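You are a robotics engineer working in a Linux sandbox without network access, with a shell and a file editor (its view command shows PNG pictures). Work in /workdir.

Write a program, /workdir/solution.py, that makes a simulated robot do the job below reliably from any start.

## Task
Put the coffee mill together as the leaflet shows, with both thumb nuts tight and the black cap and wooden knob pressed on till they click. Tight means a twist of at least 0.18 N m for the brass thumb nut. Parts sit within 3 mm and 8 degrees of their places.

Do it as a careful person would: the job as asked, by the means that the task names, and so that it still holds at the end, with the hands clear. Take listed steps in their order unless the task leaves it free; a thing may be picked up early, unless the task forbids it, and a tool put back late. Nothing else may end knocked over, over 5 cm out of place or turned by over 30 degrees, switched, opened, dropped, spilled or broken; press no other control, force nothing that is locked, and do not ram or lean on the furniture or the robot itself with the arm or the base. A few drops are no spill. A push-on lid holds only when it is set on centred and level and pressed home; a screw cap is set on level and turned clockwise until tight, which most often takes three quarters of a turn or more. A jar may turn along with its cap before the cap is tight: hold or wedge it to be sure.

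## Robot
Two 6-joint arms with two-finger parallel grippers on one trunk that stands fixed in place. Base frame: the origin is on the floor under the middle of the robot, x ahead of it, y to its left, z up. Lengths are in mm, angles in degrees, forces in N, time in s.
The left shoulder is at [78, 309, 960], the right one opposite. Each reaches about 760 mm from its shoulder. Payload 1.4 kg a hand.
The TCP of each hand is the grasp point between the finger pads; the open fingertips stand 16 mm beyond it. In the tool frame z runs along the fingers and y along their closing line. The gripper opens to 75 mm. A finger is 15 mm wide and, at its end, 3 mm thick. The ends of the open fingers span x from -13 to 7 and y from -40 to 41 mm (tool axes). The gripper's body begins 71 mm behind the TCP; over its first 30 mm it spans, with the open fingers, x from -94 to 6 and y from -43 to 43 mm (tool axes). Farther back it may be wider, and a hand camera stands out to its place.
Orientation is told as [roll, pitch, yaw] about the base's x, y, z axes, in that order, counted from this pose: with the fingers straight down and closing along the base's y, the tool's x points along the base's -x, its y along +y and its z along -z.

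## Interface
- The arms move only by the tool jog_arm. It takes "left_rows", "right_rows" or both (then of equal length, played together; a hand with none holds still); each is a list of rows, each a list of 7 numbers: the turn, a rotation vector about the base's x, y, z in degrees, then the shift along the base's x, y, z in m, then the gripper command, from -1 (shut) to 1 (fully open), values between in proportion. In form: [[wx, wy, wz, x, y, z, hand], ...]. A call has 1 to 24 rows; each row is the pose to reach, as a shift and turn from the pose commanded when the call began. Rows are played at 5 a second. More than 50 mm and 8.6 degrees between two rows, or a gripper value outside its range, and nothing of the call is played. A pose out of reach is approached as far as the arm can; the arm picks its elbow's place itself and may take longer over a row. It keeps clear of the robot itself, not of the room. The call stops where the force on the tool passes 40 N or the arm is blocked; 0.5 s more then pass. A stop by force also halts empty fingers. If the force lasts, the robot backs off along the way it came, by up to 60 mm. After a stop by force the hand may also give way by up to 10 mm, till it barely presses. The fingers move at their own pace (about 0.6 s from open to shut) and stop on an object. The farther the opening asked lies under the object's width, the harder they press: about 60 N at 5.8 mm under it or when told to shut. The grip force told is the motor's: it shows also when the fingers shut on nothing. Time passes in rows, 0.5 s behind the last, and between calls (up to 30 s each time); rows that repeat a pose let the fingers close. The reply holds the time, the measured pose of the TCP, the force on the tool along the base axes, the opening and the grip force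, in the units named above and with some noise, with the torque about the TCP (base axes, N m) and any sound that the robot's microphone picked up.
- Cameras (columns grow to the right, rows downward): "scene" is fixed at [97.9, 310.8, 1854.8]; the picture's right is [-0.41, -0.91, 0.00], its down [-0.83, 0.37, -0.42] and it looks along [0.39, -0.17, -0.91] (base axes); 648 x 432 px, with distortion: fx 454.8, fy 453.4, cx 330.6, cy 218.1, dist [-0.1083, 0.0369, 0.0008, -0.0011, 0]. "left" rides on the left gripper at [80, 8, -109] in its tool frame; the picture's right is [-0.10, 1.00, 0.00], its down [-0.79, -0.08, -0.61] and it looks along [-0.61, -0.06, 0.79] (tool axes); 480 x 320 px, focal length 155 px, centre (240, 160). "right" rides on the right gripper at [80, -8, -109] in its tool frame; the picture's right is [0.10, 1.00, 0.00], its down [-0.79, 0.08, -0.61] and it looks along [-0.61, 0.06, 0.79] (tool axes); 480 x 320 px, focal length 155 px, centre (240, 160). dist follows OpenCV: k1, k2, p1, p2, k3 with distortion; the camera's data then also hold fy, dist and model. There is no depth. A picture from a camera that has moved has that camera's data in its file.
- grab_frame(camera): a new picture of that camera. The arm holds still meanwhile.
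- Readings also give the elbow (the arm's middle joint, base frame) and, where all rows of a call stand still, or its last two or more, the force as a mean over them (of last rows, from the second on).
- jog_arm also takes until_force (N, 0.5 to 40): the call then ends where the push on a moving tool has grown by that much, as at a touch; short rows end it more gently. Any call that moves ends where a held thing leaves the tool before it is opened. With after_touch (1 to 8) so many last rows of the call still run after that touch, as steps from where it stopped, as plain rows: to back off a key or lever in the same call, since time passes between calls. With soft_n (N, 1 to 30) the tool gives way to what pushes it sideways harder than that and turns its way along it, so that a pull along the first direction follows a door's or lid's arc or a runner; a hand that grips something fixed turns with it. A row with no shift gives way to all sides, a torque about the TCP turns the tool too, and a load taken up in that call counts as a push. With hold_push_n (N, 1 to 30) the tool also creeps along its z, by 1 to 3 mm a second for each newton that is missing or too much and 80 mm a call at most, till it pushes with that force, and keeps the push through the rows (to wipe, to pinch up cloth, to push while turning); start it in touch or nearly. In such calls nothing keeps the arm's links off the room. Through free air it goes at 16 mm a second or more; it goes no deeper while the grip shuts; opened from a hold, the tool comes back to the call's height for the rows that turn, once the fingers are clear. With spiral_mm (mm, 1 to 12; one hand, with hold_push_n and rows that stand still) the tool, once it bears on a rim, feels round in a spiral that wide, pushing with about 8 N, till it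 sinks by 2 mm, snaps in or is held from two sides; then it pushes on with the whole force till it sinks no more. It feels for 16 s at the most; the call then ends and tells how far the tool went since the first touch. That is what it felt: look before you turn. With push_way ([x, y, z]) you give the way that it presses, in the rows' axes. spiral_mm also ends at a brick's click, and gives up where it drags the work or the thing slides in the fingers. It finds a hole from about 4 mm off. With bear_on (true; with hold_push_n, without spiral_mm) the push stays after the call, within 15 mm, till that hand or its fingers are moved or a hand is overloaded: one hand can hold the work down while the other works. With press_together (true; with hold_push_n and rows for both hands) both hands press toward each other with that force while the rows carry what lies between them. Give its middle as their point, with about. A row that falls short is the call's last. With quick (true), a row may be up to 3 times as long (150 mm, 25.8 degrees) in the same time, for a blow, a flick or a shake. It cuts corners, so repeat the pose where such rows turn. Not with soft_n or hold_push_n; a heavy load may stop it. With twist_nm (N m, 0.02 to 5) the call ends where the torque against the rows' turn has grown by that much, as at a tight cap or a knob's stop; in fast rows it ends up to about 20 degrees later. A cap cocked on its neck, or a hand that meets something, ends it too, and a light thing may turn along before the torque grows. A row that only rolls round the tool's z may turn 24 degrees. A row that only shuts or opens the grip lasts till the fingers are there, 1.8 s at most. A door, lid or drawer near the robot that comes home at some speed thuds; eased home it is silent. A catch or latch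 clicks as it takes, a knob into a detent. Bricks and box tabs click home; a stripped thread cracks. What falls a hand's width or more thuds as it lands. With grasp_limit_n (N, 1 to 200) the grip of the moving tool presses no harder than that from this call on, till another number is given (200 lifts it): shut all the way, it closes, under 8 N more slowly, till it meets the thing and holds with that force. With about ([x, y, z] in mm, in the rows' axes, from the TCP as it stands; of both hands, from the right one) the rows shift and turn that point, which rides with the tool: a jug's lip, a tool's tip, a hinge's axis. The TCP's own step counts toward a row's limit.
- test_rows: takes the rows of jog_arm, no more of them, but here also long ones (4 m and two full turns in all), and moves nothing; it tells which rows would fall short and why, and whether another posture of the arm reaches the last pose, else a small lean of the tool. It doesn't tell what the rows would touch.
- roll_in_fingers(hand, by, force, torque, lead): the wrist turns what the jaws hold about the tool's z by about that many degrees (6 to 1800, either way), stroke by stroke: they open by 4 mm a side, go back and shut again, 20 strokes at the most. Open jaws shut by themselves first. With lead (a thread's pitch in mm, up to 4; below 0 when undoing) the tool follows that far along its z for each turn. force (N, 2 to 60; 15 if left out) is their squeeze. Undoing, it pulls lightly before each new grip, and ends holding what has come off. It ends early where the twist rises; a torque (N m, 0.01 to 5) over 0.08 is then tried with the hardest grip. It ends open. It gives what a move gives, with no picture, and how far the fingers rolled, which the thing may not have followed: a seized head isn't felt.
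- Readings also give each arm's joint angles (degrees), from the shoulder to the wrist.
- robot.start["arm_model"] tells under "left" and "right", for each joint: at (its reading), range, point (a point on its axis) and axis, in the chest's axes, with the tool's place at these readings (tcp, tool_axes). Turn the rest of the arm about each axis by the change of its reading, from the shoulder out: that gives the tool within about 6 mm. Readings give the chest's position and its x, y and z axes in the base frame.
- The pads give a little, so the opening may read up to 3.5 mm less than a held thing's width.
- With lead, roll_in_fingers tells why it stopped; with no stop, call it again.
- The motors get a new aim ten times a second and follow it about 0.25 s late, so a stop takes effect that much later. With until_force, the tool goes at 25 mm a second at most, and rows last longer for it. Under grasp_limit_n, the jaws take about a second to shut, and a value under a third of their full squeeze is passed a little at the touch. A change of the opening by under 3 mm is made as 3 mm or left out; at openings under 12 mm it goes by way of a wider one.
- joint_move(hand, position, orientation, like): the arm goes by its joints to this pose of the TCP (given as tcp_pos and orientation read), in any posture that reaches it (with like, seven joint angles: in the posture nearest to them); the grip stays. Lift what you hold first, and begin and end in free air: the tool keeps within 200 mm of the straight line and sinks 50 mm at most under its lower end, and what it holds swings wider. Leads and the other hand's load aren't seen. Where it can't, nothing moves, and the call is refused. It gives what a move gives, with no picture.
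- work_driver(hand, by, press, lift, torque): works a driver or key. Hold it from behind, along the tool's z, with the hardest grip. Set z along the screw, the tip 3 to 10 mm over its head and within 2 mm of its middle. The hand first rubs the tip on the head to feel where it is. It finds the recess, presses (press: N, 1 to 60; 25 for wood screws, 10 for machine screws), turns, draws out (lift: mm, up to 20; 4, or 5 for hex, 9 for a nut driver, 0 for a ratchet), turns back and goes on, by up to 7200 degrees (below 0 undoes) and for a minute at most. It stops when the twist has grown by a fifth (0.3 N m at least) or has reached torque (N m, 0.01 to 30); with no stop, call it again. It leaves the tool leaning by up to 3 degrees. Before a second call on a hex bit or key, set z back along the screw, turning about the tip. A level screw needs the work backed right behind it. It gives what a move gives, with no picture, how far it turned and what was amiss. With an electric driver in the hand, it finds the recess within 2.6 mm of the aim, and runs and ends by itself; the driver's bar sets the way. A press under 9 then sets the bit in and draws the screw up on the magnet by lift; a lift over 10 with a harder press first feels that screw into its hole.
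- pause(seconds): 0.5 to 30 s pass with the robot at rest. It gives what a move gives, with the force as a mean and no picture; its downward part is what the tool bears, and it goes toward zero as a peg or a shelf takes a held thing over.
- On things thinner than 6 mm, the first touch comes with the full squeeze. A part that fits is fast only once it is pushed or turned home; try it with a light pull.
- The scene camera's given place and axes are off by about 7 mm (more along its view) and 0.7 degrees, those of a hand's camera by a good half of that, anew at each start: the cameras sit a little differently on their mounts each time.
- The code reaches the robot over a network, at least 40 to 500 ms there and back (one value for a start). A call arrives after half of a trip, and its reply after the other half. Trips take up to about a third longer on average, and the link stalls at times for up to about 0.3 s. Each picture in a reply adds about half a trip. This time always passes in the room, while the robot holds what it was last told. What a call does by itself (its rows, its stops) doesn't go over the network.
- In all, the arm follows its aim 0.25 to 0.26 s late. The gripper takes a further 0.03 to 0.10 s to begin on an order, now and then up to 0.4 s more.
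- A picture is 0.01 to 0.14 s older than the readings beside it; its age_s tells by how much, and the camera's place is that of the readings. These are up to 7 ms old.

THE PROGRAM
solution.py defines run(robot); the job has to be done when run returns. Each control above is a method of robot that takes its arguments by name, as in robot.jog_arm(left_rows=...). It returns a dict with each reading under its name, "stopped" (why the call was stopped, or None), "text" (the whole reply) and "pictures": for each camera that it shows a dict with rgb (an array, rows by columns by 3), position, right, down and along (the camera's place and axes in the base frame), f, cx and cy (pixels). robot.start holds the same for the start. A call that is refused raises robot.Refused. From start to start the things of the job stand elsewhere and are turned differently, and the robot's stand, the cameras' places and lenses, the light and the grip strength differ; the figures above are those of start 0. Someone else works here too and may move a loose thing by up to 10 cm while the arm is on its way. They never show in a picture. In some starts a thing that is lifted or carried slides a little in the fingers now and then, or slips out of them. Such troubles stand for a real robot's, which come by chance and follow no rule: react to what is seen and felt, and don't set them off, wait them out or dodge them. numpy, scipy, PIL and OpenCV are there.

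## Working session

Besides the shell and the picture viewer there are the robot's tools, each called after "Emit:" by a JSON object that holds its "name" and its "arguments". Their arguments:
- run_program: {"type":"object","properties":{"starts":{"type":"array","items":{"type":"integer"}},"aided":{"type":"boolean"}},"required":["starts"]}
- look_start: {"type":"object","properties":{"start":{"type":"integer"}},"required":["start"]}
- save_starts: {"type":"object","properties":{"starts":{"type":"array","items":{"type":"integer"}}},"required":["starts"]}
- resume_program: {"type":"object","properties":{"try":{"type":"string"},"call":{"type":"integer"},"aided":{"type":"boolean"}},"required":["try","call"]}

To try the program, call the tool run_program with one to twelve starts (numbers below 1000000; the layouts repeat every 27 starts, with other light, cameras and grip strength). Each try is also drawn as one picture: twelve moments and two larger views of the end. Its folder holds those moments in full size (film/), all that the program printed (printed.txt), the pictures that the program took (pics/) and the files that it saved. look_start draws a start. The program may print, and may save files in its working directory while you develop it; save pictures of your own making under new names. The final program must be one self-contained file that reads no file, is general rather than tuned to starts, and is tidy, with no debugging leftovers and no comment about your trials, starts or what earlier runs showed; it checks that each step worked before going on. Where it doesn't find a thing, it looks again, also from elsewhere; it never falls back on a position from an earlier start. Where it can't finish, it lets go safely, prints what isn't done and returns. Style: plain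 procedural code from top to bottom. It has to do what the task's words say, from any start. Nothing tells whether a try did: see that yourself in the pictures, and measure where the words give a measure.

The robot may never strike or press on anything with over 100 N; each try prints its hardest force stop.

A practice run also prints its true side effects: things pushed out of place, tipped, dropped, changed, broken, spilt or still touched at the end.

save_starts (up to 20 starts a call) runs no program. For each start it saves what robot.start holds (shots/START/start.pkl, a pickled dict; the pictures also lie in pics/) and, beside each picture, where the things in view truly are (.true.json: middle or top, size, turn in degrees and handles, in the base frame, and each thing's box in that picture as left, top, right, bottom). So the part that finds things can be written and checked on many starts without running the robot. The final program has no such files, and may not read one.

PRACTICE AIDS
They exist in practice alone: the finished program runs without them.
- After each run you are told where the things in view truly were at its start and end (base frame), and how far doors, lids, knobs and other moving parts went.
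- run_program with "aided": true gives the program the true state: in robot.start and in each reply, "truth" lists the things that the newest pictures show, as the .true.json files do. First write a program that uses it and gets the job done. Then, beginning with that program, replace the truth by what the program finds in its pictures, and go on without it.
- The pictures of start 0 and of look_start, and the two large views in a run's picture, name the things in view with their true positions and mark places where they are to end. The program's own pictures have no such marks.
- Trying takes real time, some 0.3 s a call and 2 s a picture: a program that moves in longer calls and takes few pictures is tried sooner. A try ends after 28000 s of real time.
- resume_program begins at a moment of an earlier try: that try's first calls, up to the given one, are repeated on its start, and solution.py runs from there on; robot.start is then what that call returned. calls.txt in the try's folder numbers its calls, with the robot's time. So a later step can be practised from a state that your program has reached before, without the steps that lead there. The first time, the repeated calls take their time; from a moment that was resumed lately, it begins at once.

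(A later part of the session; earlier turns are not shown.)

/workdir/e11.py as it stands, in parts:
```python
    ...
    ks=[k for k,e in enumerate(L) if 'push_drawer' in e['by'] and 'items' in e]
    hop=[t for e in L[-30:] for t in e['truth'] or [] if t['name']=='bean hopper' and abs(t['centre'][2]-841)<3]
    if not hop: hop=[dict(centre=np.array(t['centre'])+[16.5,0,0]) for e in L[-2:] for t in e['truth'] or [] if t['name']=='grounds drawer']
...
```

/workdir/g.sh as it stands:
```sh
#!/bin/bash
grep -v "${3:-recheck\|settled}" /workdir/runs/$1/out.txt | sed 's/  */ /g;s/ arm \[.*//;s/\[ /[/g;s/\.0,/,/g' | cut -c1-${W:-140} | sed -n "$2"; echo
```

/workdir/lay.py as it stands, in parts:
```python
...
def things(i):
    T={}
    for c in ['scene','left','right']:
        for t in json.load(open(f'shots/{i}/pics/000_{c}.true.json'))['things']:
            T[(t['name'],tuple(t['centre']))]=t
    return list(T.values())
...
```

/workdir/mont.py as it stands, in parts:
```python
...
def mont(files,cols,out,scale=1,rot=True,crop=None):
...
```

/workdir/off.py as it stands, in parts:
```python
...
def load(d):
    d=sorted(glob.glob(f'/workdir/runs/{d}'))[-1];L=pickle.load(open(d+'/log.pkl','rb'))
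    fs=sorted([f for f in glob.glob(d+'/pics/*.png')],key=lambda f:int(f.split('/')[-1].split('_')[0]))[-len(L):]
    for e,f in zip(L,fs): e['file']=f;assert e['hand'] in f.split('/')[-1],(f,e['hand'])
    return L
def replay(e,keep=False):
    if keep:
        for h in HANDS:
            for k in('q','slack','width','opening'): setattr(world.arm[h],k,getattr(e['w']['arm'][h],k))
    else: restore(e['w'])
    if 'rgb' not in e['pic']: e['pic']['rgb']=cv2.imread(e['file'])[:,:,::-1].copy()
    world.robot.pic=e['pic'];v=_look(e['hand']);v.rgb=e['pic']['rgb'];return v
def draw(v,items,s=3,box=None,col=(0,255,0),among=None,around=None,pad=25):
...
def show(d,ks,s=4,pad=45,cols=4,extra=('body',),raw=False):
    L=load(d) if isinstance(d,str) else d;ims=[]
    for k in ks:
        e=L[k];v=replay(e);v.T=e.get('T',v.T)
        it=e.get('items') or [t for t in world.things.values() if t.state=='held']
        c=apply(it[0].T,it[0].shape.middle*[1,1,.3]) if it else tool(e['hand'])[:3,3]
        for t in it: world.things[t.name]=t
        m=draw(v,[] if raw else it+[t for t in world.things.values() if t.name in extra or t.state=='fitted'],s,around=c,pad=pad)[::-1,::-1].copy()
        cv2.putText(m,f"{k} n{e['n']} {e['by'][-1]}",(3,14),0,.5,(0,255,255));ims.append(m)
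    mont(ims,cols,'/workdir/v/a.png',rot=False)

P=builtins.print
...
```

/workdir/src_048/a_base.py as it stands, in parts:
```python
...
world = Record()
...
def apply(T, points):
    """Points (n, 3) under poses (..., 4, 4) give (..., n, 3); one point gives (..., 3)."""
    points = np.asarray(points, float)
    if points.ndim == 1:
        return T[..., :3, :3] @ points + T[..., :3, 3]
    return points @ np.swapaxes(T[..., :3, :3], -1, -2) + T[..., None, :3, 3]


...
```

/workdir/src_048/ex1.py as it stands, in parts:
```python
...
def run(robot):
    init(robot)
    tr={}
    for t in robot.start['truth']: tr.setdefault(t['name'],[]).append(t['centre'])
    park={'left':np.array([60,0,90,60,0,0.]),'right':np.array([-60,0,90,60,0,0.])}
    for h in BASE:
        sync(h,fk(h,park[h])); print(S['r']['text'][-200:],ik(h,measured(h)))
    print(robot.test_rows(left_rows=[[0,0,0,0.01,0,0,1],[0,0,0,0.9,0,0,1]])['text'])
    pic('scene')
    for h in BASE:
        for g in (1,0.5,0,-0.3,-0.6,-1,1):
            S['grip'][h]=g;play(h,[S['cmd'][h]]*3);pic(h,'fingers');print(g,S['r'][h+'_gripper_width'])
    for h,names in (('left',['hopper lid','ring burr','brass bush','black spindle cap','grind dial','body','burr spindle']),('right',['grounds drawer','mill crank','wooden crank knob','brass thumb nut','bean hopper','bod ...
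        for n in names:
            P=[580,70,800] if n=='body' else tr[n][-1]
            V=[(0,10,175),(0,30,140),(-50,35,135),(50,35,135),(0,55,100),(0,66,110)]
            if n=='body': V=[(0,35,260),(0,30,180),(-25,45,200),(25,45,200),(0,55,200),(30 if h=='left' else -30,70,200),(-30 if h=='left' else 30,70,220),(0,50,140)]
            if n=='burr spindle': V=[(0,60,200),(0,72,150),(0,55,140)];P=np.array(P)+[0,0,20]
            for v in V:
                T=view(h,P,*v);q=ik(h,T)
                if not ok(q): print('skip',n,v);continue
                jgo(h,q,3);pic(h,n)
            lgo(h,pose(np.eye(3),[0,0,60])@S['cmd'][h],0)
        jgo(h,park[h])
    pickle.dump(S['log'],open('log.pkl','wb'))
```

```bash
cd /workdir && cat > e13.py <<'EOF'
from off import *
L=load('050_start116')
ks=[k for k,e in enumerate(L) if e['n'] in (1049,1050,1076,1077,1082,1083,1085,1086,1096,1097,1106,1107)]
for k in ks:
    e=L[k];P(k,e['n'],e['hand'],[(t['name'][-7:],t['centre'],t['tilt']) for t in e['truth'] if t['name'] in('burr spindle','bean hopper')])
ims=[]
for k in ks:
    e=L[k];v=replay(e);v.T=e.get('T',v.T);it=e['items']
    for t in it: world.things[t.name]=t
    m=draw(v,it+[world.things['spindle']],3,around=apply(it[0].T,[0,0,20]),pad=65)[::-1,::-1].copy()
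    cv2.putText(m,f"{k} n{e['n']}",(3,14),0,.5,(0,255,255));ims.append(m)
mont(ims,4,'v/a.png',rot=False)
EOF
python e13.py; W=175 ./g.sh 050_start116 '1,/MARK ring/p' 'recheck\|settled\|sink\|watch\|in hand' | cut -c1-110 | head -120
```

```text
297 1049 right [('spindle', [604.0, 17.0, 866.0], 1), (' hopper', [594.0, 2.0, 946.0], 2)]
298 1050 left [('spindle', [604.0, 17.0, 866.0], 1), (' hopper', [594.0, 2.0, 946.0], 2)]
315 1076 right [('spindle', [602.0, 17.0, 866.0], 2), (' hopper', [594.0, 0.0, 945.0], 2)]
316 1077 left [('spindle', [602.0, 17.0, 866.0], 2), (' hopper', [594.0, 0.0, 945.0], 2)]
319 1082 right [('spindle', [607.0, 17.0, 866.0], 2), (' hopper', [602.0, 3.0, 928.0], 1)]
320 1083 left [('spindle', [607.0, 17.0, 866.0], 2), (' hopper', [602.0, 3.0, 928.0], 1)]
321 1085 right [('spindle', [607.0, 20.0, 867.0], 4), (' hopper', [604.0, 8.0, 928.0], 2)]
322 1086 left [('spindle', [607.0, 20.0, 867.0], 4), (' hopper', [604.0, 8.0, 928.0], 2)]
325 1096 right [('spindle', [605.0, 21.0, 867.0], 4), (' hopper', [590.0, 19.0, 918.0], 5)]
326 1097 left [('spindle', [605.0, 21.0, 867.0], 4), (' hopper', [590.0, 19.0, 918.0], 5)]
331 1106 right [('spindle', [605.0, 16.0, 866.0], 1), (' hopper', [593.0, 5.0, 917.0], 2)]
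332 1107 left [('spindle', [605.0, 16.0, 866.0], 1), (' hopper', [593.0, 5.0, 917.0], 2)]
MARK survey 60
lid 1.08 hopper 0.96 drawer 0.62 crank 0.90 dial 1.05 ring 0.83 knob 0.73 spindle 0.87 cap 0.90 left nu 1.12 r
MARK clear 60
 plan drawer right False 0.21 0.99 0.84 w 54 lean 0>0 [8. 64. 52. 43. -0. -1.]
 width 55.2 53.6
 down [0.12 0.03 0.03 -0.81 -0.78 -1.21]
 plan drawer right True 0.81 0.93 0.84 w 10 lean 0>0 [48. 57. 64. 41. -23. -51.]
 width 10.1 54.1
 line 116 [-0.06 0.52 0.66 6.72 0.35 -3.79]
 line 120 [-0.89 1.3 0.02 0.85 0.14 1.14]
 drawer 140 [2.5 -0.12 3.43 -81.43 27.78 11.93]
 line 143 [0.79 0.91 0.78 4.02 5.44 -0.43]
 line 148 [0.15 -0.2 0.15 0.93 -0.32 -1.33]
 drawer 204 [-0.12 -0.03 1.45 -82.97 12.67 10.43]
 line 207 [0.74 -0.04 0.46 6.61 4.29 1.46]
 line 212 [-0.06 1.18 0.25 0.7 0.13 -1.36]
 drawer 223 [-0.32 0.02 1.33 -83.09 12.32 10.66]
 line 226 [0.92 0.44 0.55 5.74 3.91 0.8 ]
 line 238 [-0.11 1.19 0.64 0.93 -0.58 -1.62]
 line 250 [0.18 0.97 0.37 2.1 0.42 -0.81]
 line 262 [0.34 1.27 -0.01 0.86 0.28 -1.37]
 drawer 279 [-0.4 0.16 1.61 -83.19 12.29 10.29]
 line 282 [0.27 0.47 0.47 6.57 4.29 1.32]
 line 294 [-0.57 1.65 0.11 0.94 -0.53 -1.52]
 drawer 309 [1.99 -0.06 2.6 -82.06 22.19 13.1 ]
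 line 312 [0.74 0.37 0.44 6.79 3.95 0.67]
 line 324 [-0.12 1.64 0.17 1. -0. -2.34]
 line 336 [-0.25 1.22 0.32 1.91 -0.47 -2.03]
 line 348 [-0.19 1.27 0.64 1.93 0.09 -1.92]
 drawer 371 [-0.14 -0. 1.71 -82.66 13.63 10.27]
Trouble: the drawer does not go in
 TROUBLE at 372 ['install', 'start_drawer'] [[([509, 30, 771.0], -93, 1, 10.0)]]
 down [-0.38 0.4 -0.03 -1.46 -1.55 -1.64]
 plan drawer right True 0.81 0.94 0.84 w 10 lean 0>0 [49. 63. 54. 36. -7. -14.]
 width 9.9 54.3
 line 402 [0.44 0.7 0.92 9.52 -1.77 -0.03]
 line 405 [0.1 -0.08 -0.01 1.15 -1.72 0.41]
 line 408 [0.69 0.39 0.39 -0.44 0.81 0.16]
 drawer 441 [0.33 -0.12 2.38 -82.37 17.17 9.69]
 line 444 [0.67 0.58 0.86 4.46 5.22 -0.79]
 line 448 [0.05 -0.13 0.01 0.56 -1.03 -1.52]
 line 453 [0.37 -0.21 0.3 1.08 0.6 -1.14]
 drawer 476 [-0.22 0.01 1.93 -82.81 14.2 10.05]
 line 479 [0.34 0.46 0.76 5.17 5.45 0.44]
 line 482 [0.13 -0.16 -0.59 0.59 -1.82 -1.09]
 line 494 [0.33 -0.46 0.72 1.01 0.68 -0.35]
 drawer 518 [-1.2 0.01 1.38 -83.23 9.7 10.94]
 line 521 [0.31 0.12 0.71 5.59 5.85 1.24]
 line 524 [0.15 -0. -0.04 0.29 -0.08 -1.38]
 drawer 535 [-0.76 -0.11 0.9 -83.29 10.5 10.58]
 line 538 [0.21 -0.13 0.59 7.65 2.82 0.53]
 line 550 [-0.09 1.54 0.2 0.87 0.37 -2.81]
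 line 562 [-0.21 1.24 0.1 2.07 -0.19 -0.92]
 line 569 [0.01 1.37 0.07 0.95 0.76 -1.17]
 drawer 581 [-0.8 -0.05 1.49 -83.19 10.48 10.79]
 line 584 [0.58 0.12 0.61 6.54 3.85 0.64]
 line 588 [-0.09 1.43 0.18 0.75 -0.25 -1.79]
 line 598 [-0.3 1.33 0.53 1.52 -0.24 -0.54]
 drawer 612 [-0.75 0.01 1.34 -83.28 10.99 10.42]
Trouble: the drawer does not go in
 TROUBLE at 613 ['install', 'start_drawer'] [[([508, 28, 771.0], -94, 1, 10.0)]]
 down [0.03 0.14 0.13 -1.44 -0.18 -1.56]
 plan drawer left True 0.83 0.98 0.84 w 54 lean 0>0 [-28. 35. 113. -2. -11. -16.]
 width 55.2 54.0
 line 652 [0.61 0.09 0.27 9.68 0.75 -2.58]
 line 656 [-0.26 0.27 0.15 0.02 -1.24 -0.3 ]
 line 659 [0.34 0.07 0.42 0.59 0.95 -0.07]
 line 663 [0.17 0.19 0.11 0.21 0.08 -0.31]
 drawer 674 [-0.88 -1.28 1.15 -68.32 7.13 12.18]
 drawer 680 [0.39 0.18 0.15 -49.99 5.09 9.54]
 path right 0.8985508652267781 [37.74 56.78 68.93 23.54 -9.29 14.83]
 push 0.94 -2 [([589, 18, 771.0], -95, 0, 10.0)]
MARK drawer 697
 plan ring left True 0.57 0.95 0.63 w 49 lean 0>0 [-19. 39. 120. -27. 6. 5.]
 width 48.6 54.2
 lower 721 [-0.45 0.35 -0. -8.29 -1.21 8.6 ] 1.16
 lower 724 [0.73 0.31 -0. -2.38 0.2 2.58] 1.19
 aim 724 [-1.02 -0.86 -0. 3.6 -0.85 -4.08] 12.5
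 aim 730 [-1.69 -0.54 -0.01 0.08 -1.45 1.42] 3.7
 aim 735 [-0.81 -1.6 0. 0.68 -0.65 0.94] 1.6
 aim 738 [-0.46 -1.54 0. 0.64 -0.63 0.12] 1.8
 aim 742 [-0.25 -1.6 0. 1.61 -0.75 -0.62] 4.9
 aim 750 [-0.24 -1.08 0. 1.07 -0.36 -1.37] 3.8
 aim 754 [-0.23 -0.8 0. -1.32 1.04 -2.14] 2.6
 enter 770 [2.05 -2.71 0. 11.67 16.97 0.89] [([622, 29, 827.0], -34, 3, 77.0)]
 aim 773 [-2. 2.02 -0.01 -10.78 -16.22 5.99] 44.6
 aim 776 [0.5 -0.14 0. 0.63 1.75 -1.11] 4.7
 aim 780 [-1.54 -0.66 -0.01 0.87 -0.03 -1.56] 3.3
 aim 784 [-1.76 -0.46 -0.01 -0.02 0.33 -1.36] 0.7
 enter 794 [-4.91 1.76 -0. -5.85 -33.11 1.74] [([599, -16, 828.0], -39, 5, 76.0)]
 aim 797 [4.5 -2.4 0.03 6.84 32.06 4.74] 93.1
 aim 800 [0.14 0.92 -0. 0.35 0.59 -2.51] 2.3
 aim 803 [-0.84 1.51 -0.01 0.46 -0.34 -3.16] 3.0
 aim 808 [-0.89 1.51 -0.01 0.95 -1.57 -0.96] 4.8
 aim 815 [-0.55 1.56 -0.01 0.89 -0.56 -2.02] 3.6
 aim 819 [-0.62 2.06 -0.01 -0.26 0.3 -2.47] 0.6
 enter 828 [-2.67 8.18 -0.02 -21.75 -36.93 11.65] [([588, -25, 829.0], -46, 7, 77.0)]
 aim 831 [2.37 -9.35 0.06 22.83 36.35 -5.19] 102.4
 aim 834 [1.98 1.44 0.01 3.16 -1.65 5.45] 5.9
 aim 837 [-0.51 0.01 -0. 1.65 -1.95 -1.66] 6.0
 aim 844 [0.59 -0.1 0. 0.57 0.01 1.3 ] 0.9
 enter 852 [3.3 -3.41 -0. 19.59 15.32 2.17] [([629, 27, 828.0], -43, 6, 76.0)]
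 aim 855 [-3.31 3.22 -0.02 -19.06 -13.59 4.61] 57.0
 aim 858 [-0.1 -0.05 -0. 0.52 -0.84 -1.51] 2.8
 aim 861 [0.01 0.19 -0. 0.16 0.49 -2.78] 2.0
 aim 866 [0.41 -0.27 0. 0.16 -0.04 0.05] 0.4
 enter 875 [3.86 -4.11 -0. 16.99 28.24 1.91] [([627, 40, 828.0], -38, 5, 77.0)]
Trouble: the ring does not go on
 TROUBLE at 878 ['install', 'set_on', 'enter'] [[([627, 40, 828.0], -38, 5, 77.0)]]
 down [-0.19 -0.48 0.12 1.2 -1. 2.76]
 examine ring 4 [0.4 0.17 0.29] propped 0.40 0 [6.6 -1.12] [237, 239, 241, 243] [([477, 37, 749.0], -35, 0, 0.
 plan ring left True 0.57 0.98 0.63 w 49 lean 0>0 [-33. 40. 118. -26. -4. -3.]
 width 49.0 54.6
 lower 932 [1.73 1.57 -0. -0.09 2.89 9.1 ] 1.25
 lower 935 [0.29 -0.21 0. 1.42 -0.59 7.04] 1.22
 lower 938 [-0.08 0.03 -0. 0.23 -1.04 2.59] 1.23
 aim 938 [-0.21 -0.58 0. 0.99 0.39 -4.09] 5.0
 aim 942 [-0.44 -0.29 -0. 0.4 -0.28 1.36] 0.4
 enter 949 [-0.07 -0.29 -0. 0.8 -0.55 -5.04] [([604, 17, 823.0], -24, 0, 74.0)]
 lower 949 [-0.07 -0.29 -0. 0.8 -0.55 0.46] 1.23
```

View /workdir/v/a.png

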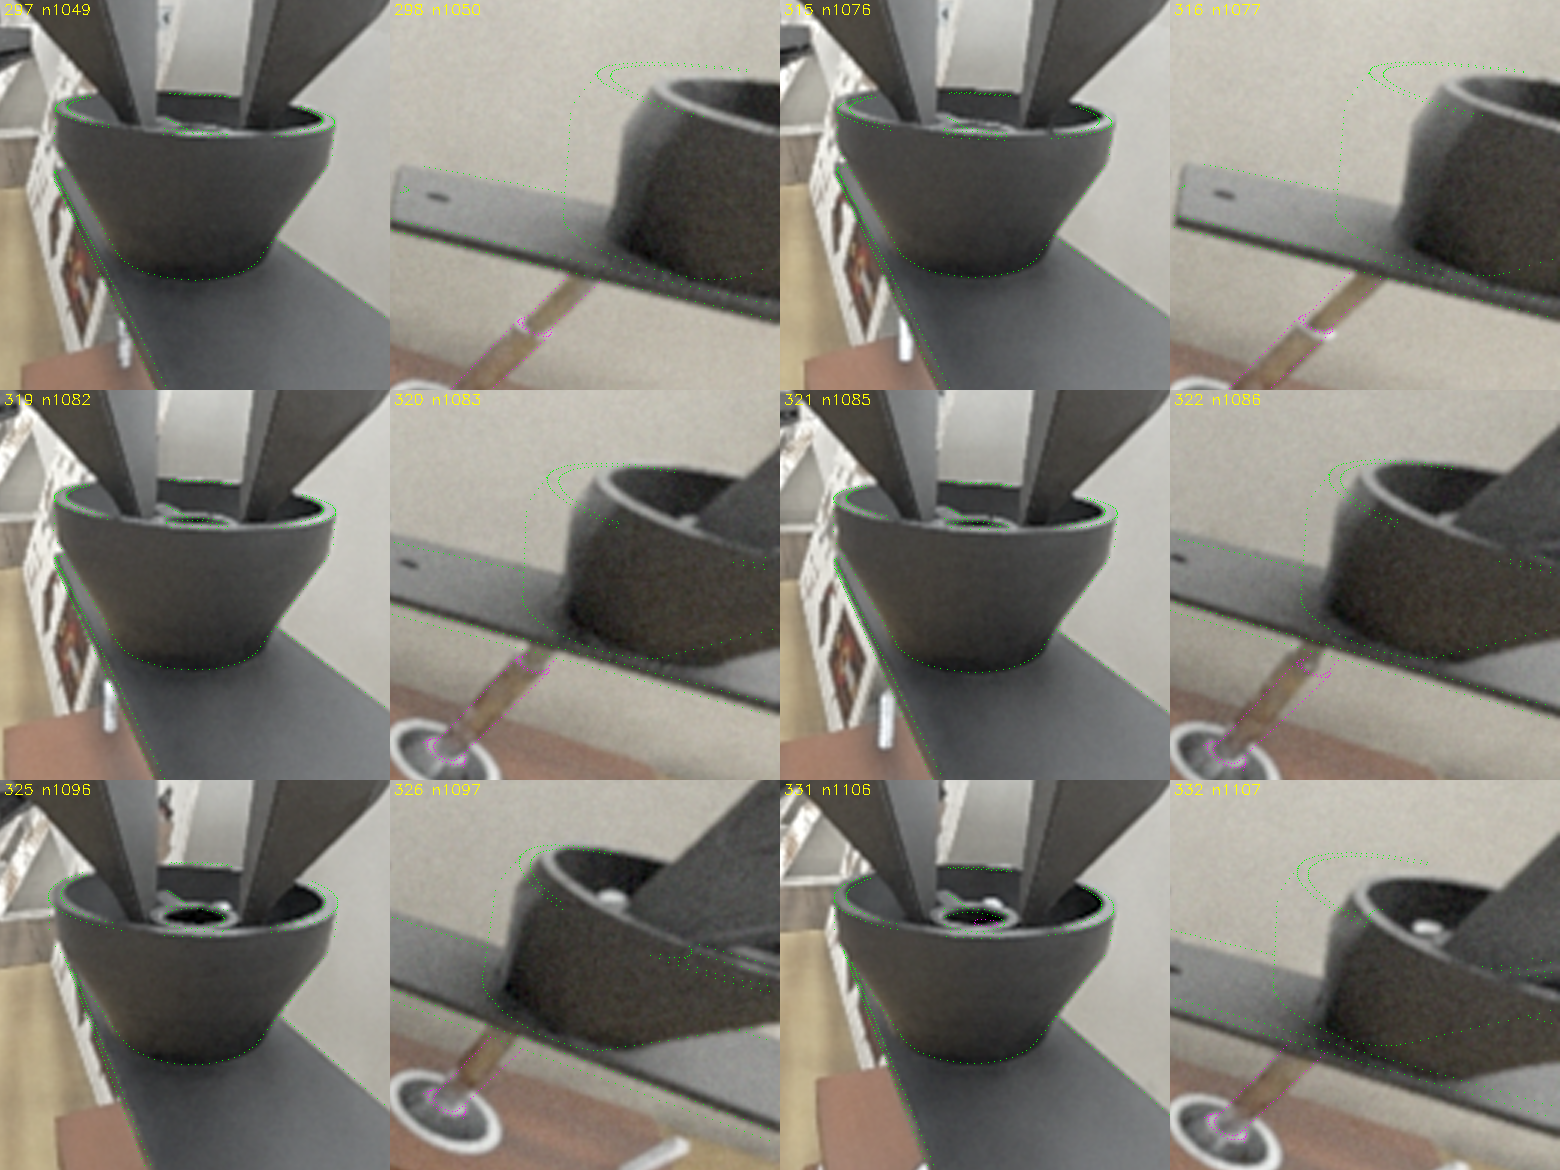

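```bash
cd /workdir && grep "in hand\|MARK\| plan" runs/050_start116/out.txt | sed 's/  */ /g;s/\[ /[/g' | awk '/MARK|plan/{print;c=0;next} {c++; if(c%6==2) print}' | cut -c1-130; cat src/e_survey.py; W=175 ./g.sh 050_start116 '/line 148/,/drawer 204/p;/aim 754/,/enter 770/p;/aim 866/,/enter 875/p' | cut -c1-90 | awk 'NR<22||NR>54'
```

```text
MARK survey 60
MARK clear 60
 plan drawer right False 0.21 0.99 0.84 w 54 lean 0>0 [8. 64. 52. 43. -0. -1.]
 in hand 0.64 0.64 214 [-0.29 -0.06 0.07 -0.11 0.19 0.13] arm [-0.09 0.18 0.39] [0]
 plan drawer right True 0.81 0.93 0.84 w 10 lean 0>0 [48. 57. 64. 41. -23. -51.]
 in hand 0.49 0.49 436 [-1.25 -0.04 0.06 -0.5 -0.08 1.55] arm [-0.78 -0.72 -0.54] [0.69 0.55]
 in hand 0.48 0.48 456 [0.28 -0.61 -0.19 -0.44 -0.28 -0.08] arm [-2.46 2.53 0.76] [0.58 0.53]
 in hand 0.50 0.50 488 [-0.03 -0.09 0.1 -0.09 0.01 0.22] arm [0.09 -0.97 0.44] [0.62 0.58]
 in hand 0.48 0.48 498 [0.14 0.21 0.07 0.02 -0.17 0.15] arm [0.32 -1.53 -0.65] [0.61 0.59]
 in hand 0.58 0.58 269 [-0.33 0.34 -0.4 0.27 0.39 0.78] arm [0.11 0.18 0.45] [0]
 plan drawer right True 0.81 0.94 0.84 w 10 lean 0>0 [49. 63. 54. 36. -7. -14.]
 in hand 0.48 0.48 425 [-0.89 -0.22 -0.17 -0.35 0.14 0.05] arm [1.73 -3.2 1.35] [0.66 0.5 ]
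 in hand 0.52 0.52 485 [-0.16 -0.04 0.08 0.04 0.13 -0.09] arm [-0.1 -1.14 -0.15] [0.63 0.47]
 in hand 0.50 0.50 456 [-0.15 -0.35 -0.32 -0.16 -0.02 -0.37] arm [-3.46 3.93 0.9 ] [0.56 0.47]
 in hand 0.52 0.52 488 [0.05 -0.05 0.02 0.01 0.01 0.11] arm [-0.16 -0.91 -0.03] [0.62 0.48]
 in hand 0.49 0.49 455 [0.07 -0.24 -0.43 -0.24 -0.05 -0.3 ] arm [-2.56 3.38 1.02] [0.57 0.46]
 plan drawer left True 0.83 0.98 0.84 w 54 lean 0>0 [-28. 35. 113. -2. -11. -16.]
 in hand 0.49 0.49 229 [-0.43 0.32 0.52 0.04 -0.06 0.84] arm [-0.02 1.08 -0.87] [0.53 0.6 ]
 in hand 0.45 0.45 269 [0.06 0.14 -0.5 -0.23 0.08 0.21] arm [0.15 0.34 -0.79] [0.54 0.58]
MARK drawer 697
 plan ring left True 0.57 0.95 0.63 w 49 lean 0>0 [-19. 39. 120. -27. 6. 5.]
 in hand 0.29 0.34 134 [0.3 -0.26 -0.34 2.94 0.05 -4.57] arm [0.47 -0.57 -1.51] [0.45 0.18]
 in hand 0.45 0.45 113 [-0.05 -0.03 0.17 0.4 -0.28 -0.77] arm [1.59 1.54 -2.69] [0.43 0.17]
 in hand 0.45 0.45 113 [-0.24 1.34 0.41 0.31 -0.23 -1.13] arm [1.15 0.75 -1.82] [0.44 0.17]
 in hand 0.42 0.42 126 [0.24 0.12 -0.24 0.92 0.11 -1.61] arm [1.67 1.31 -3.06] [0.42 0.17]
 in hand 0.48 0.48 110 [-0.05 -0.07 0.16 1.3 -0.57 -1.51] arm [1.62 1.05 -1.99] [0.39 0.18]
 in hand 0.44 0.44 118 [0.33 -0. -0.48 0.23 0.26 0.02] arm [1.49 0.49 -2.8 ] [0.42 0.17]
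 plan ring left True 0.57 0.98 0.63 w 49 lean 0>0 [-33. 40. 118. -26. -4. -3.]
 in hand 0.48 0.48 108 [-0.53 2.03 0.59 0.86 -0.06 -0.44] arm [1.33 1.17 -1.47] [0.45 0.34]
MARK ring 961
 plan spindle left True 0.9 0.99 0.97 w 9 lean 0>0 [-8. 27. 110. 1. 1. 1.]
 in hand 0.47 0.47 171 [-0.36 0.94 0.27 0.2 0.31 -0.98] arm [-1. -2.1 -2.6] [0.5 0.5]
 in hand 0.52 0.52 146 [-0.05 0.03 0.03 0.15 0.01 0.03] arm [0.79 0.97 -0.59] [0.54 0.51]
MARK spindl 1013
 plan hopper right True 0.73 0.98 0.74 w 27 lean 0>0 [-0. 27. 135. -26. -21. -20.]
 in hand 0.41 0.41 509 [0.04 -0.08 0.21 0.04 -0.17 -0.96] arm [1.55 1.72 -1.89] [0.23 0.5 ]
 in hand 0.39 0.39 524 [-0.03 -0.23 0.03 0.17 -0.16 -1.82] arm [-3.39 1.77 -3.11] [0.28 0.51]
 in hand 0.45 0.45 531 [0.01 -0.21 0.06 -0.5 0.08 1.34] arm [-3.93 1.25 -0.97] [0.25 0.48]
 in hand 0.28 0.35 566 [-0.43 1.04 0.53 -0.7 0.25 2.41] arm [1.19 0.37 1.43] [0.25 0.5 ]
# ---------------------------------------------------------------- calibration

def calibrate_mount(hand, views, widths):
    """Find where the camera sits on the hand from the outline of the fingers."""
    arm, seen = world.arm[hand], []
    for view, width in zip(views, widths):
        lines = [(c + [0, width / 2, 0]) * [1, s, 1] for c in (FINGER_OUTER, FINGER_INNER) for s in (1, -1)]
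        camera = Record(**{**vars(view), "T": arm.told_mount})
        seen.append((camera, in_picture(camera, np.vstack([line(a, b) for c in lines for a, b in zip(c, c[1:])]))))
    shifts = grid(*[np.arange(-12, 12.1, 1.5)] * 3)
    offset = shifts[np.argmax(sum(edge_response(v, project(v, e.points + shifts[:, None]), e.normals) @ e.weights
                                  for v, e in seen))]
    for reach in (3, 3, 2, 2, 2, 2):
        H, b, _ = map(sum, zip(*[edge_terms(v, e, e.points + offset, 0, reach) for v, e in seen]))
        offset = offset + np.linalg.solve(H[3:, 3:] + np.eye(3), b[3:])
    arm.mount = shift(-offset) @ arm.told_mount


def sight_body(view, guess, tries):
    """Find the body near a guess in a view whose camera pose is still unsure; sets view.body."""
    middle = apply(guess, SHAPES["body"].middle)
    ray = middle - view.T[:3, 3]
    side = unit(np.cross(ray, UP))
    shifts = grid(*[np.arange(-8, 9)] * 2) @ [side, unit(np.cross(ray, side))] * np.linalg.norm(ray) / 120
    guesses = []
    for spread in np.linspace(0, 1.3, tries):
        change = pose(turn(chance.normal(0, [2, 2, 5]) * spread), middle + ray * chance.normal(0, 0.07) * spread)
        seen = thing("body", "body", change @ shift(-middle) @ guess)
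        scores = sweep([view], seen, shift(shifts))
        seen.T, seen.score = shift(shifts[np.argmax(scores)]) @ seen.T, scores.max()
        guesses.append(seen)
    seen = max(sorted(guesses, key=lambda g: -g.score)[:2 + tries // 10],
               key=lambda g: fit([view], g, firmness(5, 40), (4, 4, 3, 3, 3, 2, 2, 2, 2)))
    view.body = seen if seen.score > 0.38 and seen.seen > 150 else None


def calibrate_arms(views):
    """Fit both arms' error models and the body's place to the views in which the body was found."""
    n, terms = len(CAL_MEAN), {}
    for view in views:
        if view.body and view.body.score > 0.75 * np.median(
                [v.body.score for v in views if v.body and v.hand == view.hand]):
            swung = lever(view.body.T, view.T)
            spread = swung @ inverse(view.body.firm + 1e-3 * np.eye(6)) @ swung.T + inverse(firmness(0.12, 0.5))
            terms.setdefault(view.hand, []).append(
                (view.q, view.slack, inverse(view.body.T) @ view.T, np.linalg.cholesky(inverse(spread))))
    terms = {hand: [np.array(column) for column in zip(*rows)] for hand, rows in terms.items()}

    def unpack(x):
        cals = {hand: CAL_MEAN + CAL_SPREAD * x[k * n:(k + 1) * n] for k, hand in enumerate(HANDS)}
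        return cals, pose(about(2, x[-1]), [10 * x[-3], 10 * x[-2], TABLE])

    def residuals(x):
        (cals, T), misses = unpack(x), [x[:2 * n]]
        for hand, (q, slack, cameras, scale) in terms.items():
            miss = difference(T @ cameras, true_pose(hand, cals[hand], q, slack) @ camera_mount(hand, cals[hand]))
            misses.append(np.einsum("ni,nij->nj", miss, scale).ravel())
        return np.concatenate(misses)

    start = np.r_[np.zeros(2 * n), np.median([v.body.T[:2, 3] for v in views if v.body], 0) / 10, 0]
    cals, T = unpack(least_squares(residuals, start, loss="soft_l1", f_scale=2, max_nfev=25, ftol=1e-4).x)
    world.things["body"] = thing("body", "body", T, "fitted")
    for hand in HANDS:
        world.arm[hand].cal = cals[hand]
    for view in views:
        before = view.T
        place_camera(view)
        if view.body:
            view.body.T = view.T @ inverse(before) @ view.body.T


def start_up(robot):
    world.robot, world.things, world.arm, world.heard = robot, {}, {}, ""
    world.room = {"chest": block(np.eye(4), -100, 160, -450, 450, 825, 893),
                  "shoulders": block(np.eye(4), -100, 105, -360, 360, 893, 1020)}
    for hand in HANDS:
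        T = read_pose(robot.start, hand)
        mount = inverse(T) @ camera_pose(robot.start["pictures"][hand])
        world.arm[hand] = Record(q=joints(hand, T), slack=np.zeros(6), cal=CAL_MEAN, drag=DRAG_MEAN,
                                 drag_doubt=np.diag(DRAG_SPREAD ** 2), pulse=np.zeros((2, 6)), told_mount=mount,
                                 mount=mount, opening=75.0, load=None)
    take_readings(robot.start)
    hold_still()


# ---------------------------------------------------------------- survey

def first_views(hand, offset):
    """Look out from close to the trunk; learn the camera's mount and the table's colour, and find the body."""
    arm, side, views, widths = world.arm[hand], 1 if hand == "left" else -1, [], []
    for azimuth, radius, tilt, arm.opening in ((20, 250, 18, 75), (-8, 250, 24, 30), (-30, 270, 32, 60)):
        place = SHOULDER[hand] + about(2, (azimuth - offset) * side) @ [radius, 0, 35]
        travel(hand, pose(pointing(0.7 * (azimuth - offset) * side, tilt + offset / 2), place))
        views.append(look(hand))
        widths.append(arm.width)
    park(hand)
    calibrate_mount(hand, views, widths)
    for view, arm.width in zip(views, widths):
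        place_camera(view)
        mask_hands(view)
    pixels = project(views[1], grid(np.arange(330, 560, 12), np.arange(-300, 400, 12), [TABLE]))
    arm.table_tone = np.median(sample(views[1].tone, pixels[sample(views[1].mask, pixels) == 0]), 0)
    inside = grid(np.linspace(-45, 45, 5), np.linspace(-90, 90, 11), np.linspace(5, 72, 4))
    places = grid(np.arange(300, 850, 8), np.arange(-250, 400, 8), [TABLE])
    for view in views:
        d = view.tone - arm.table_tone
        m = (d[..., 1] > 0.06) & (d[..., 1] < 0.33) & (d[..., 0] < 0.03) & (d[..., 2] < d[..., 1] - 0.08)
        cover = sample(np.where(view.mask > 0, np.float32(0.3), m), project(view, places[:, None] + inside)).mean(1)
        if cover.max() > 0.6:
            sight_body(view, shift(places[np.argmax(cover)]), 50)
    return views


def find_furniture(views):
    body = world.things["body"]
    world.table = thing("table", "table", body.T)
    search(views, world.table, firmness(np.array([0.01, 0.01, 1]), np.array([30, 30, 0.01])), (40, 60, 0), 4)
    world.drawer_lane = block(body.T, -165, -50, -42, 42, 0, 60)
    world.room["wall"] = block(world.table.T, 146, 300, -900, 900, 0, 700)
    leaflets = [thing("leaflet", "leaflet", body.T @ pose(about(2, yaw) @ about(1, 15), [0, 360, 0]), "fixed")
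                for yaw in range(-12, 13, 4)]
    prior = firmness(np.array([0.3, 0.3, 3]), np.array([200, 200, 1]))
    views = best_views(views, leaflets[3], 6)
    world.things["leaflet"] = max(leaflets, key=lambda item: search(views, item, prior, (130, 180, 0), 5, 1))


def behind_leaflet(points):
    local = apply(inverse(world.things["leaflet"].T), points)
    return (local[:, 0] > 0) & (np.abs(local[:, 1]) < 210)


def high_poses(hand, n=900):
    """Random poses that keep well clear of everything."""
    azimuth, radius, height, tilt, side, roll = chance.uniform(
        (-65, 150, -45, -20, -25, -100), (65, 620, 50, 55, 25, 100), (n, 6)).T
    T = pose(pointing(azimuth, tilt) @ about(0, side) @ about(2, roll),
             SHOULDER[hand] + about(2, azimuth)[:, :, 0] * radius[:, None] + np.outer(height, UP))
    T = T[joint_room(hand, T) > 6]
    return T[clearance(hand, T, world.arm[hand].opening) > 35]


def sharpness(view, cameras, points):
    """How well each of the camera poses would show each point, from 0 to 1."""
    local = apply(inverse(cameras), points)
    free = sample(view.mask, project(Record(**{**vars(view), "T": np.eye(4)}), local)) == 0
    for k, camera in enumerate(cameras):
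        free[k] &= ~hidden_by(world.things["body"], points, camera[:3, 3])
    return free * np.minimum(1, (220 / np.linalg.norm(local, axis=2)) ** 2)


def more_views(views, count, focus, calibrating=False):
    """Add views of what has been seen least, chiefly around focus; for calibrating, of the body from new postures."""
    body = world.things["body"]
    cells = apply(world.table.T, grid(np.arange(-235, 130, 25), np.arange(-575, 590, 25), [10]))
    cells = cells[~behind_leaflet(cells) & (distance_to(body, cells) > 15)]
    weights = np.where(distance_to(focus, cells) < 90, 3 if focus is body else 30, 1)
    corners = apply(body.T, grid((-60, 60), (-100, 0, 100), [BODY_TOP + 2]))
    world.room["unknown"] = block(world.table.T, -260, 150, -900, 900, 0, 140)
    for hand in HANDS:
        T, sample_view = high_poses(hand), look(hand)
        cameras = T @ camera_mount(hand, world.arm[hand].cal)
        shown = sharpness(sample_view, cameras, cells)
        body_shown = np.sqrt(sharpness(sample_view, cameras, corners)).mean(1)
        for _ in range(count):
            cover = sum(sharpness(v, v.T[None], cells)[0] for v in views)
            gain = (np.exp(-cover) - np.exp(-cover - shown)) @ weights
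            if calibrating:
                postures = [sample_view.q] + [v.q for v in views if v.hand == hand]
                gain += 3 * body_shown ** 2 * np.linalg.norm(joints(hand, T)[:, None] - postures, axis=2).min(1) ** 0.5
            travel(hand, *T[np.argsort(-gain)])
            views.append(look(hand))
            if calibrating:
                sight_body(views[-1], body.T, 12)
                calibrate_arms(views)
        park(hand)
    del world.room["unknown"]


 line 148 [0.15 -0.2 0.15 0.93 -0.32 -1.33]
 sink 150 0 [2.73 -2.12 15.58] [-0.01 -0.39 0.44]
 sink 151 0 [0.7 -1.4 13.12] [0.08 -0.06 0.22]
 sink 152 0 [0.34 -1.2 10.35] [-0.13 0.17 0.08]
 sink 153 0 [0.23 -1.75 9.25] [-0.19 0.03 0.4 ]
 sink 154 1 [-0.54 -0.27 8.63] [-0.51 0.3 0.25]
 sink 155 2 [0.45 -0.3 7.48] [-0.58 0. 0.72]
 sink 156 3 [-1. 0.22 7.06] [-0.75 0.04 0.71]
 sink 157 4 [0.98 -2.37 5.32] [-0.52 -0.54 1.5 ]
 sink 158 0 [-0.87 -5.13 8.83] [0.16 1.09 0.9 ]
 sink 159 1 [0.37 1.71 7.62] [-0.66 -0.08 0.15]
 sink 160 2 [-0.52 -3.99 7.38] [-0.02 -0.02 1.55]
 sink 161 3 [0.64 5.01 5.61] [-2.01 -0.14 0.22]
 sink 162 0 [-1.46 -0.1 9.53] [-0.39 1.24 0.02]
 sink 163 1 [0.13 0.33 7.7 ] [-0.41 -0.16 0.76]
 sink 164 0 [-1.49 -1.06 9.34] [-0.13 0.87 0.31]
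 sink 165 1 [0.1 -0.32 7.67] [-0.27 -0.02 0.63]
 sink 166 0 [-1.64 -1.38 9.46] [0.05 0.87 0.18]
 sink 167 1 [0.04 -0.26 7.41] [-0.35 -0.04 0.61]
 sink 168 0 [-1.66 -1.12 9.14] [-0.06 0.74 0.21]
 sink 169 1 [0.18 -0.23 7.54] [-0.32 -0.07 0.7 ]
 in hand 0.48 0.48 456 [0.28 -0.61 -0.19 -0.44 -0.28 -0.08]
 drawer 204 [-0.12 -0.03 1.45 -82.97 12.67 10.43]
 aim 754 [-0.23 -0.8 0. -1.32 1.04 -2.14] 2.6
 in hand 0.47 0.47 112 [-0.05 -0.03 0.18 0.47 -0.27 -0.66]
 sink 761 0 [2.11 1.24 5.88] [-0.28 -0.45 0.04]
 sink 762 1 [1.6 1.41 4.1 ] [-0.23 -0.39 -0.02]
 sink 763 0 [2.01 1.25 4.57] [-0.26 -0.45 0.01]
 sink 764 1 [1.72 1.35 4.26] [-0.24 -0.4 -0.04]
 sink 765 2 [1.28 1.09 3.51] [-0.25 -0.3 0.09]
 sink 766 3 [1.31 0.7 3.08] [-0.18 -0.28 -0.01]
 sink 767 4 [-0.1 3.3 3.14] [-0.88 0.05 -0.11]
 sink 768 5 [9.76 -16.4 2.56] [2.65 -1.71 2.34]
 in hand 0.40 0.40 105 [0.03 -0.62 -0.02 -0.14 -0.15 1.13]
 enter 770 [2.05 -2.71 0. 11.67 16.97 0.89] [([622, 29, 827.0], -34, 3, 77.0)]
 aim 866 [0.41 -0.27 0. 0.16 -0.04 0.05] 0.4
 sink 868 0 [0.95 0.29 4.47] [-0.22 -0.24 -0.05]
 sink 869 1 [0.99 0.02 4.08] [-0.3 -0.16 -0.04]
 sink 870 2 [0.86 0.44 3.57] [-0.32 -0.15 -0. ]
 sink 871 3 [1.23 0.06 2.98] [-0.27 -0.21 -0.01]
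 sink 872 4 [-2.05 6.02 3.31] [-1.35 0.34 -0.72]
 sink 873 5 [17.01 -26.85 3.37] [3.66 -2.8 4.2 ]
 in hand 0.36 0.36 61 [-0.42 -0.82 0.65 -0.11 -0.12 -0.75]
 enter 875 [3.86 -4.11 -0. 16.99 28.24 1.91] [([627, 40, 828.0], -38, 5, 77.0)]
```

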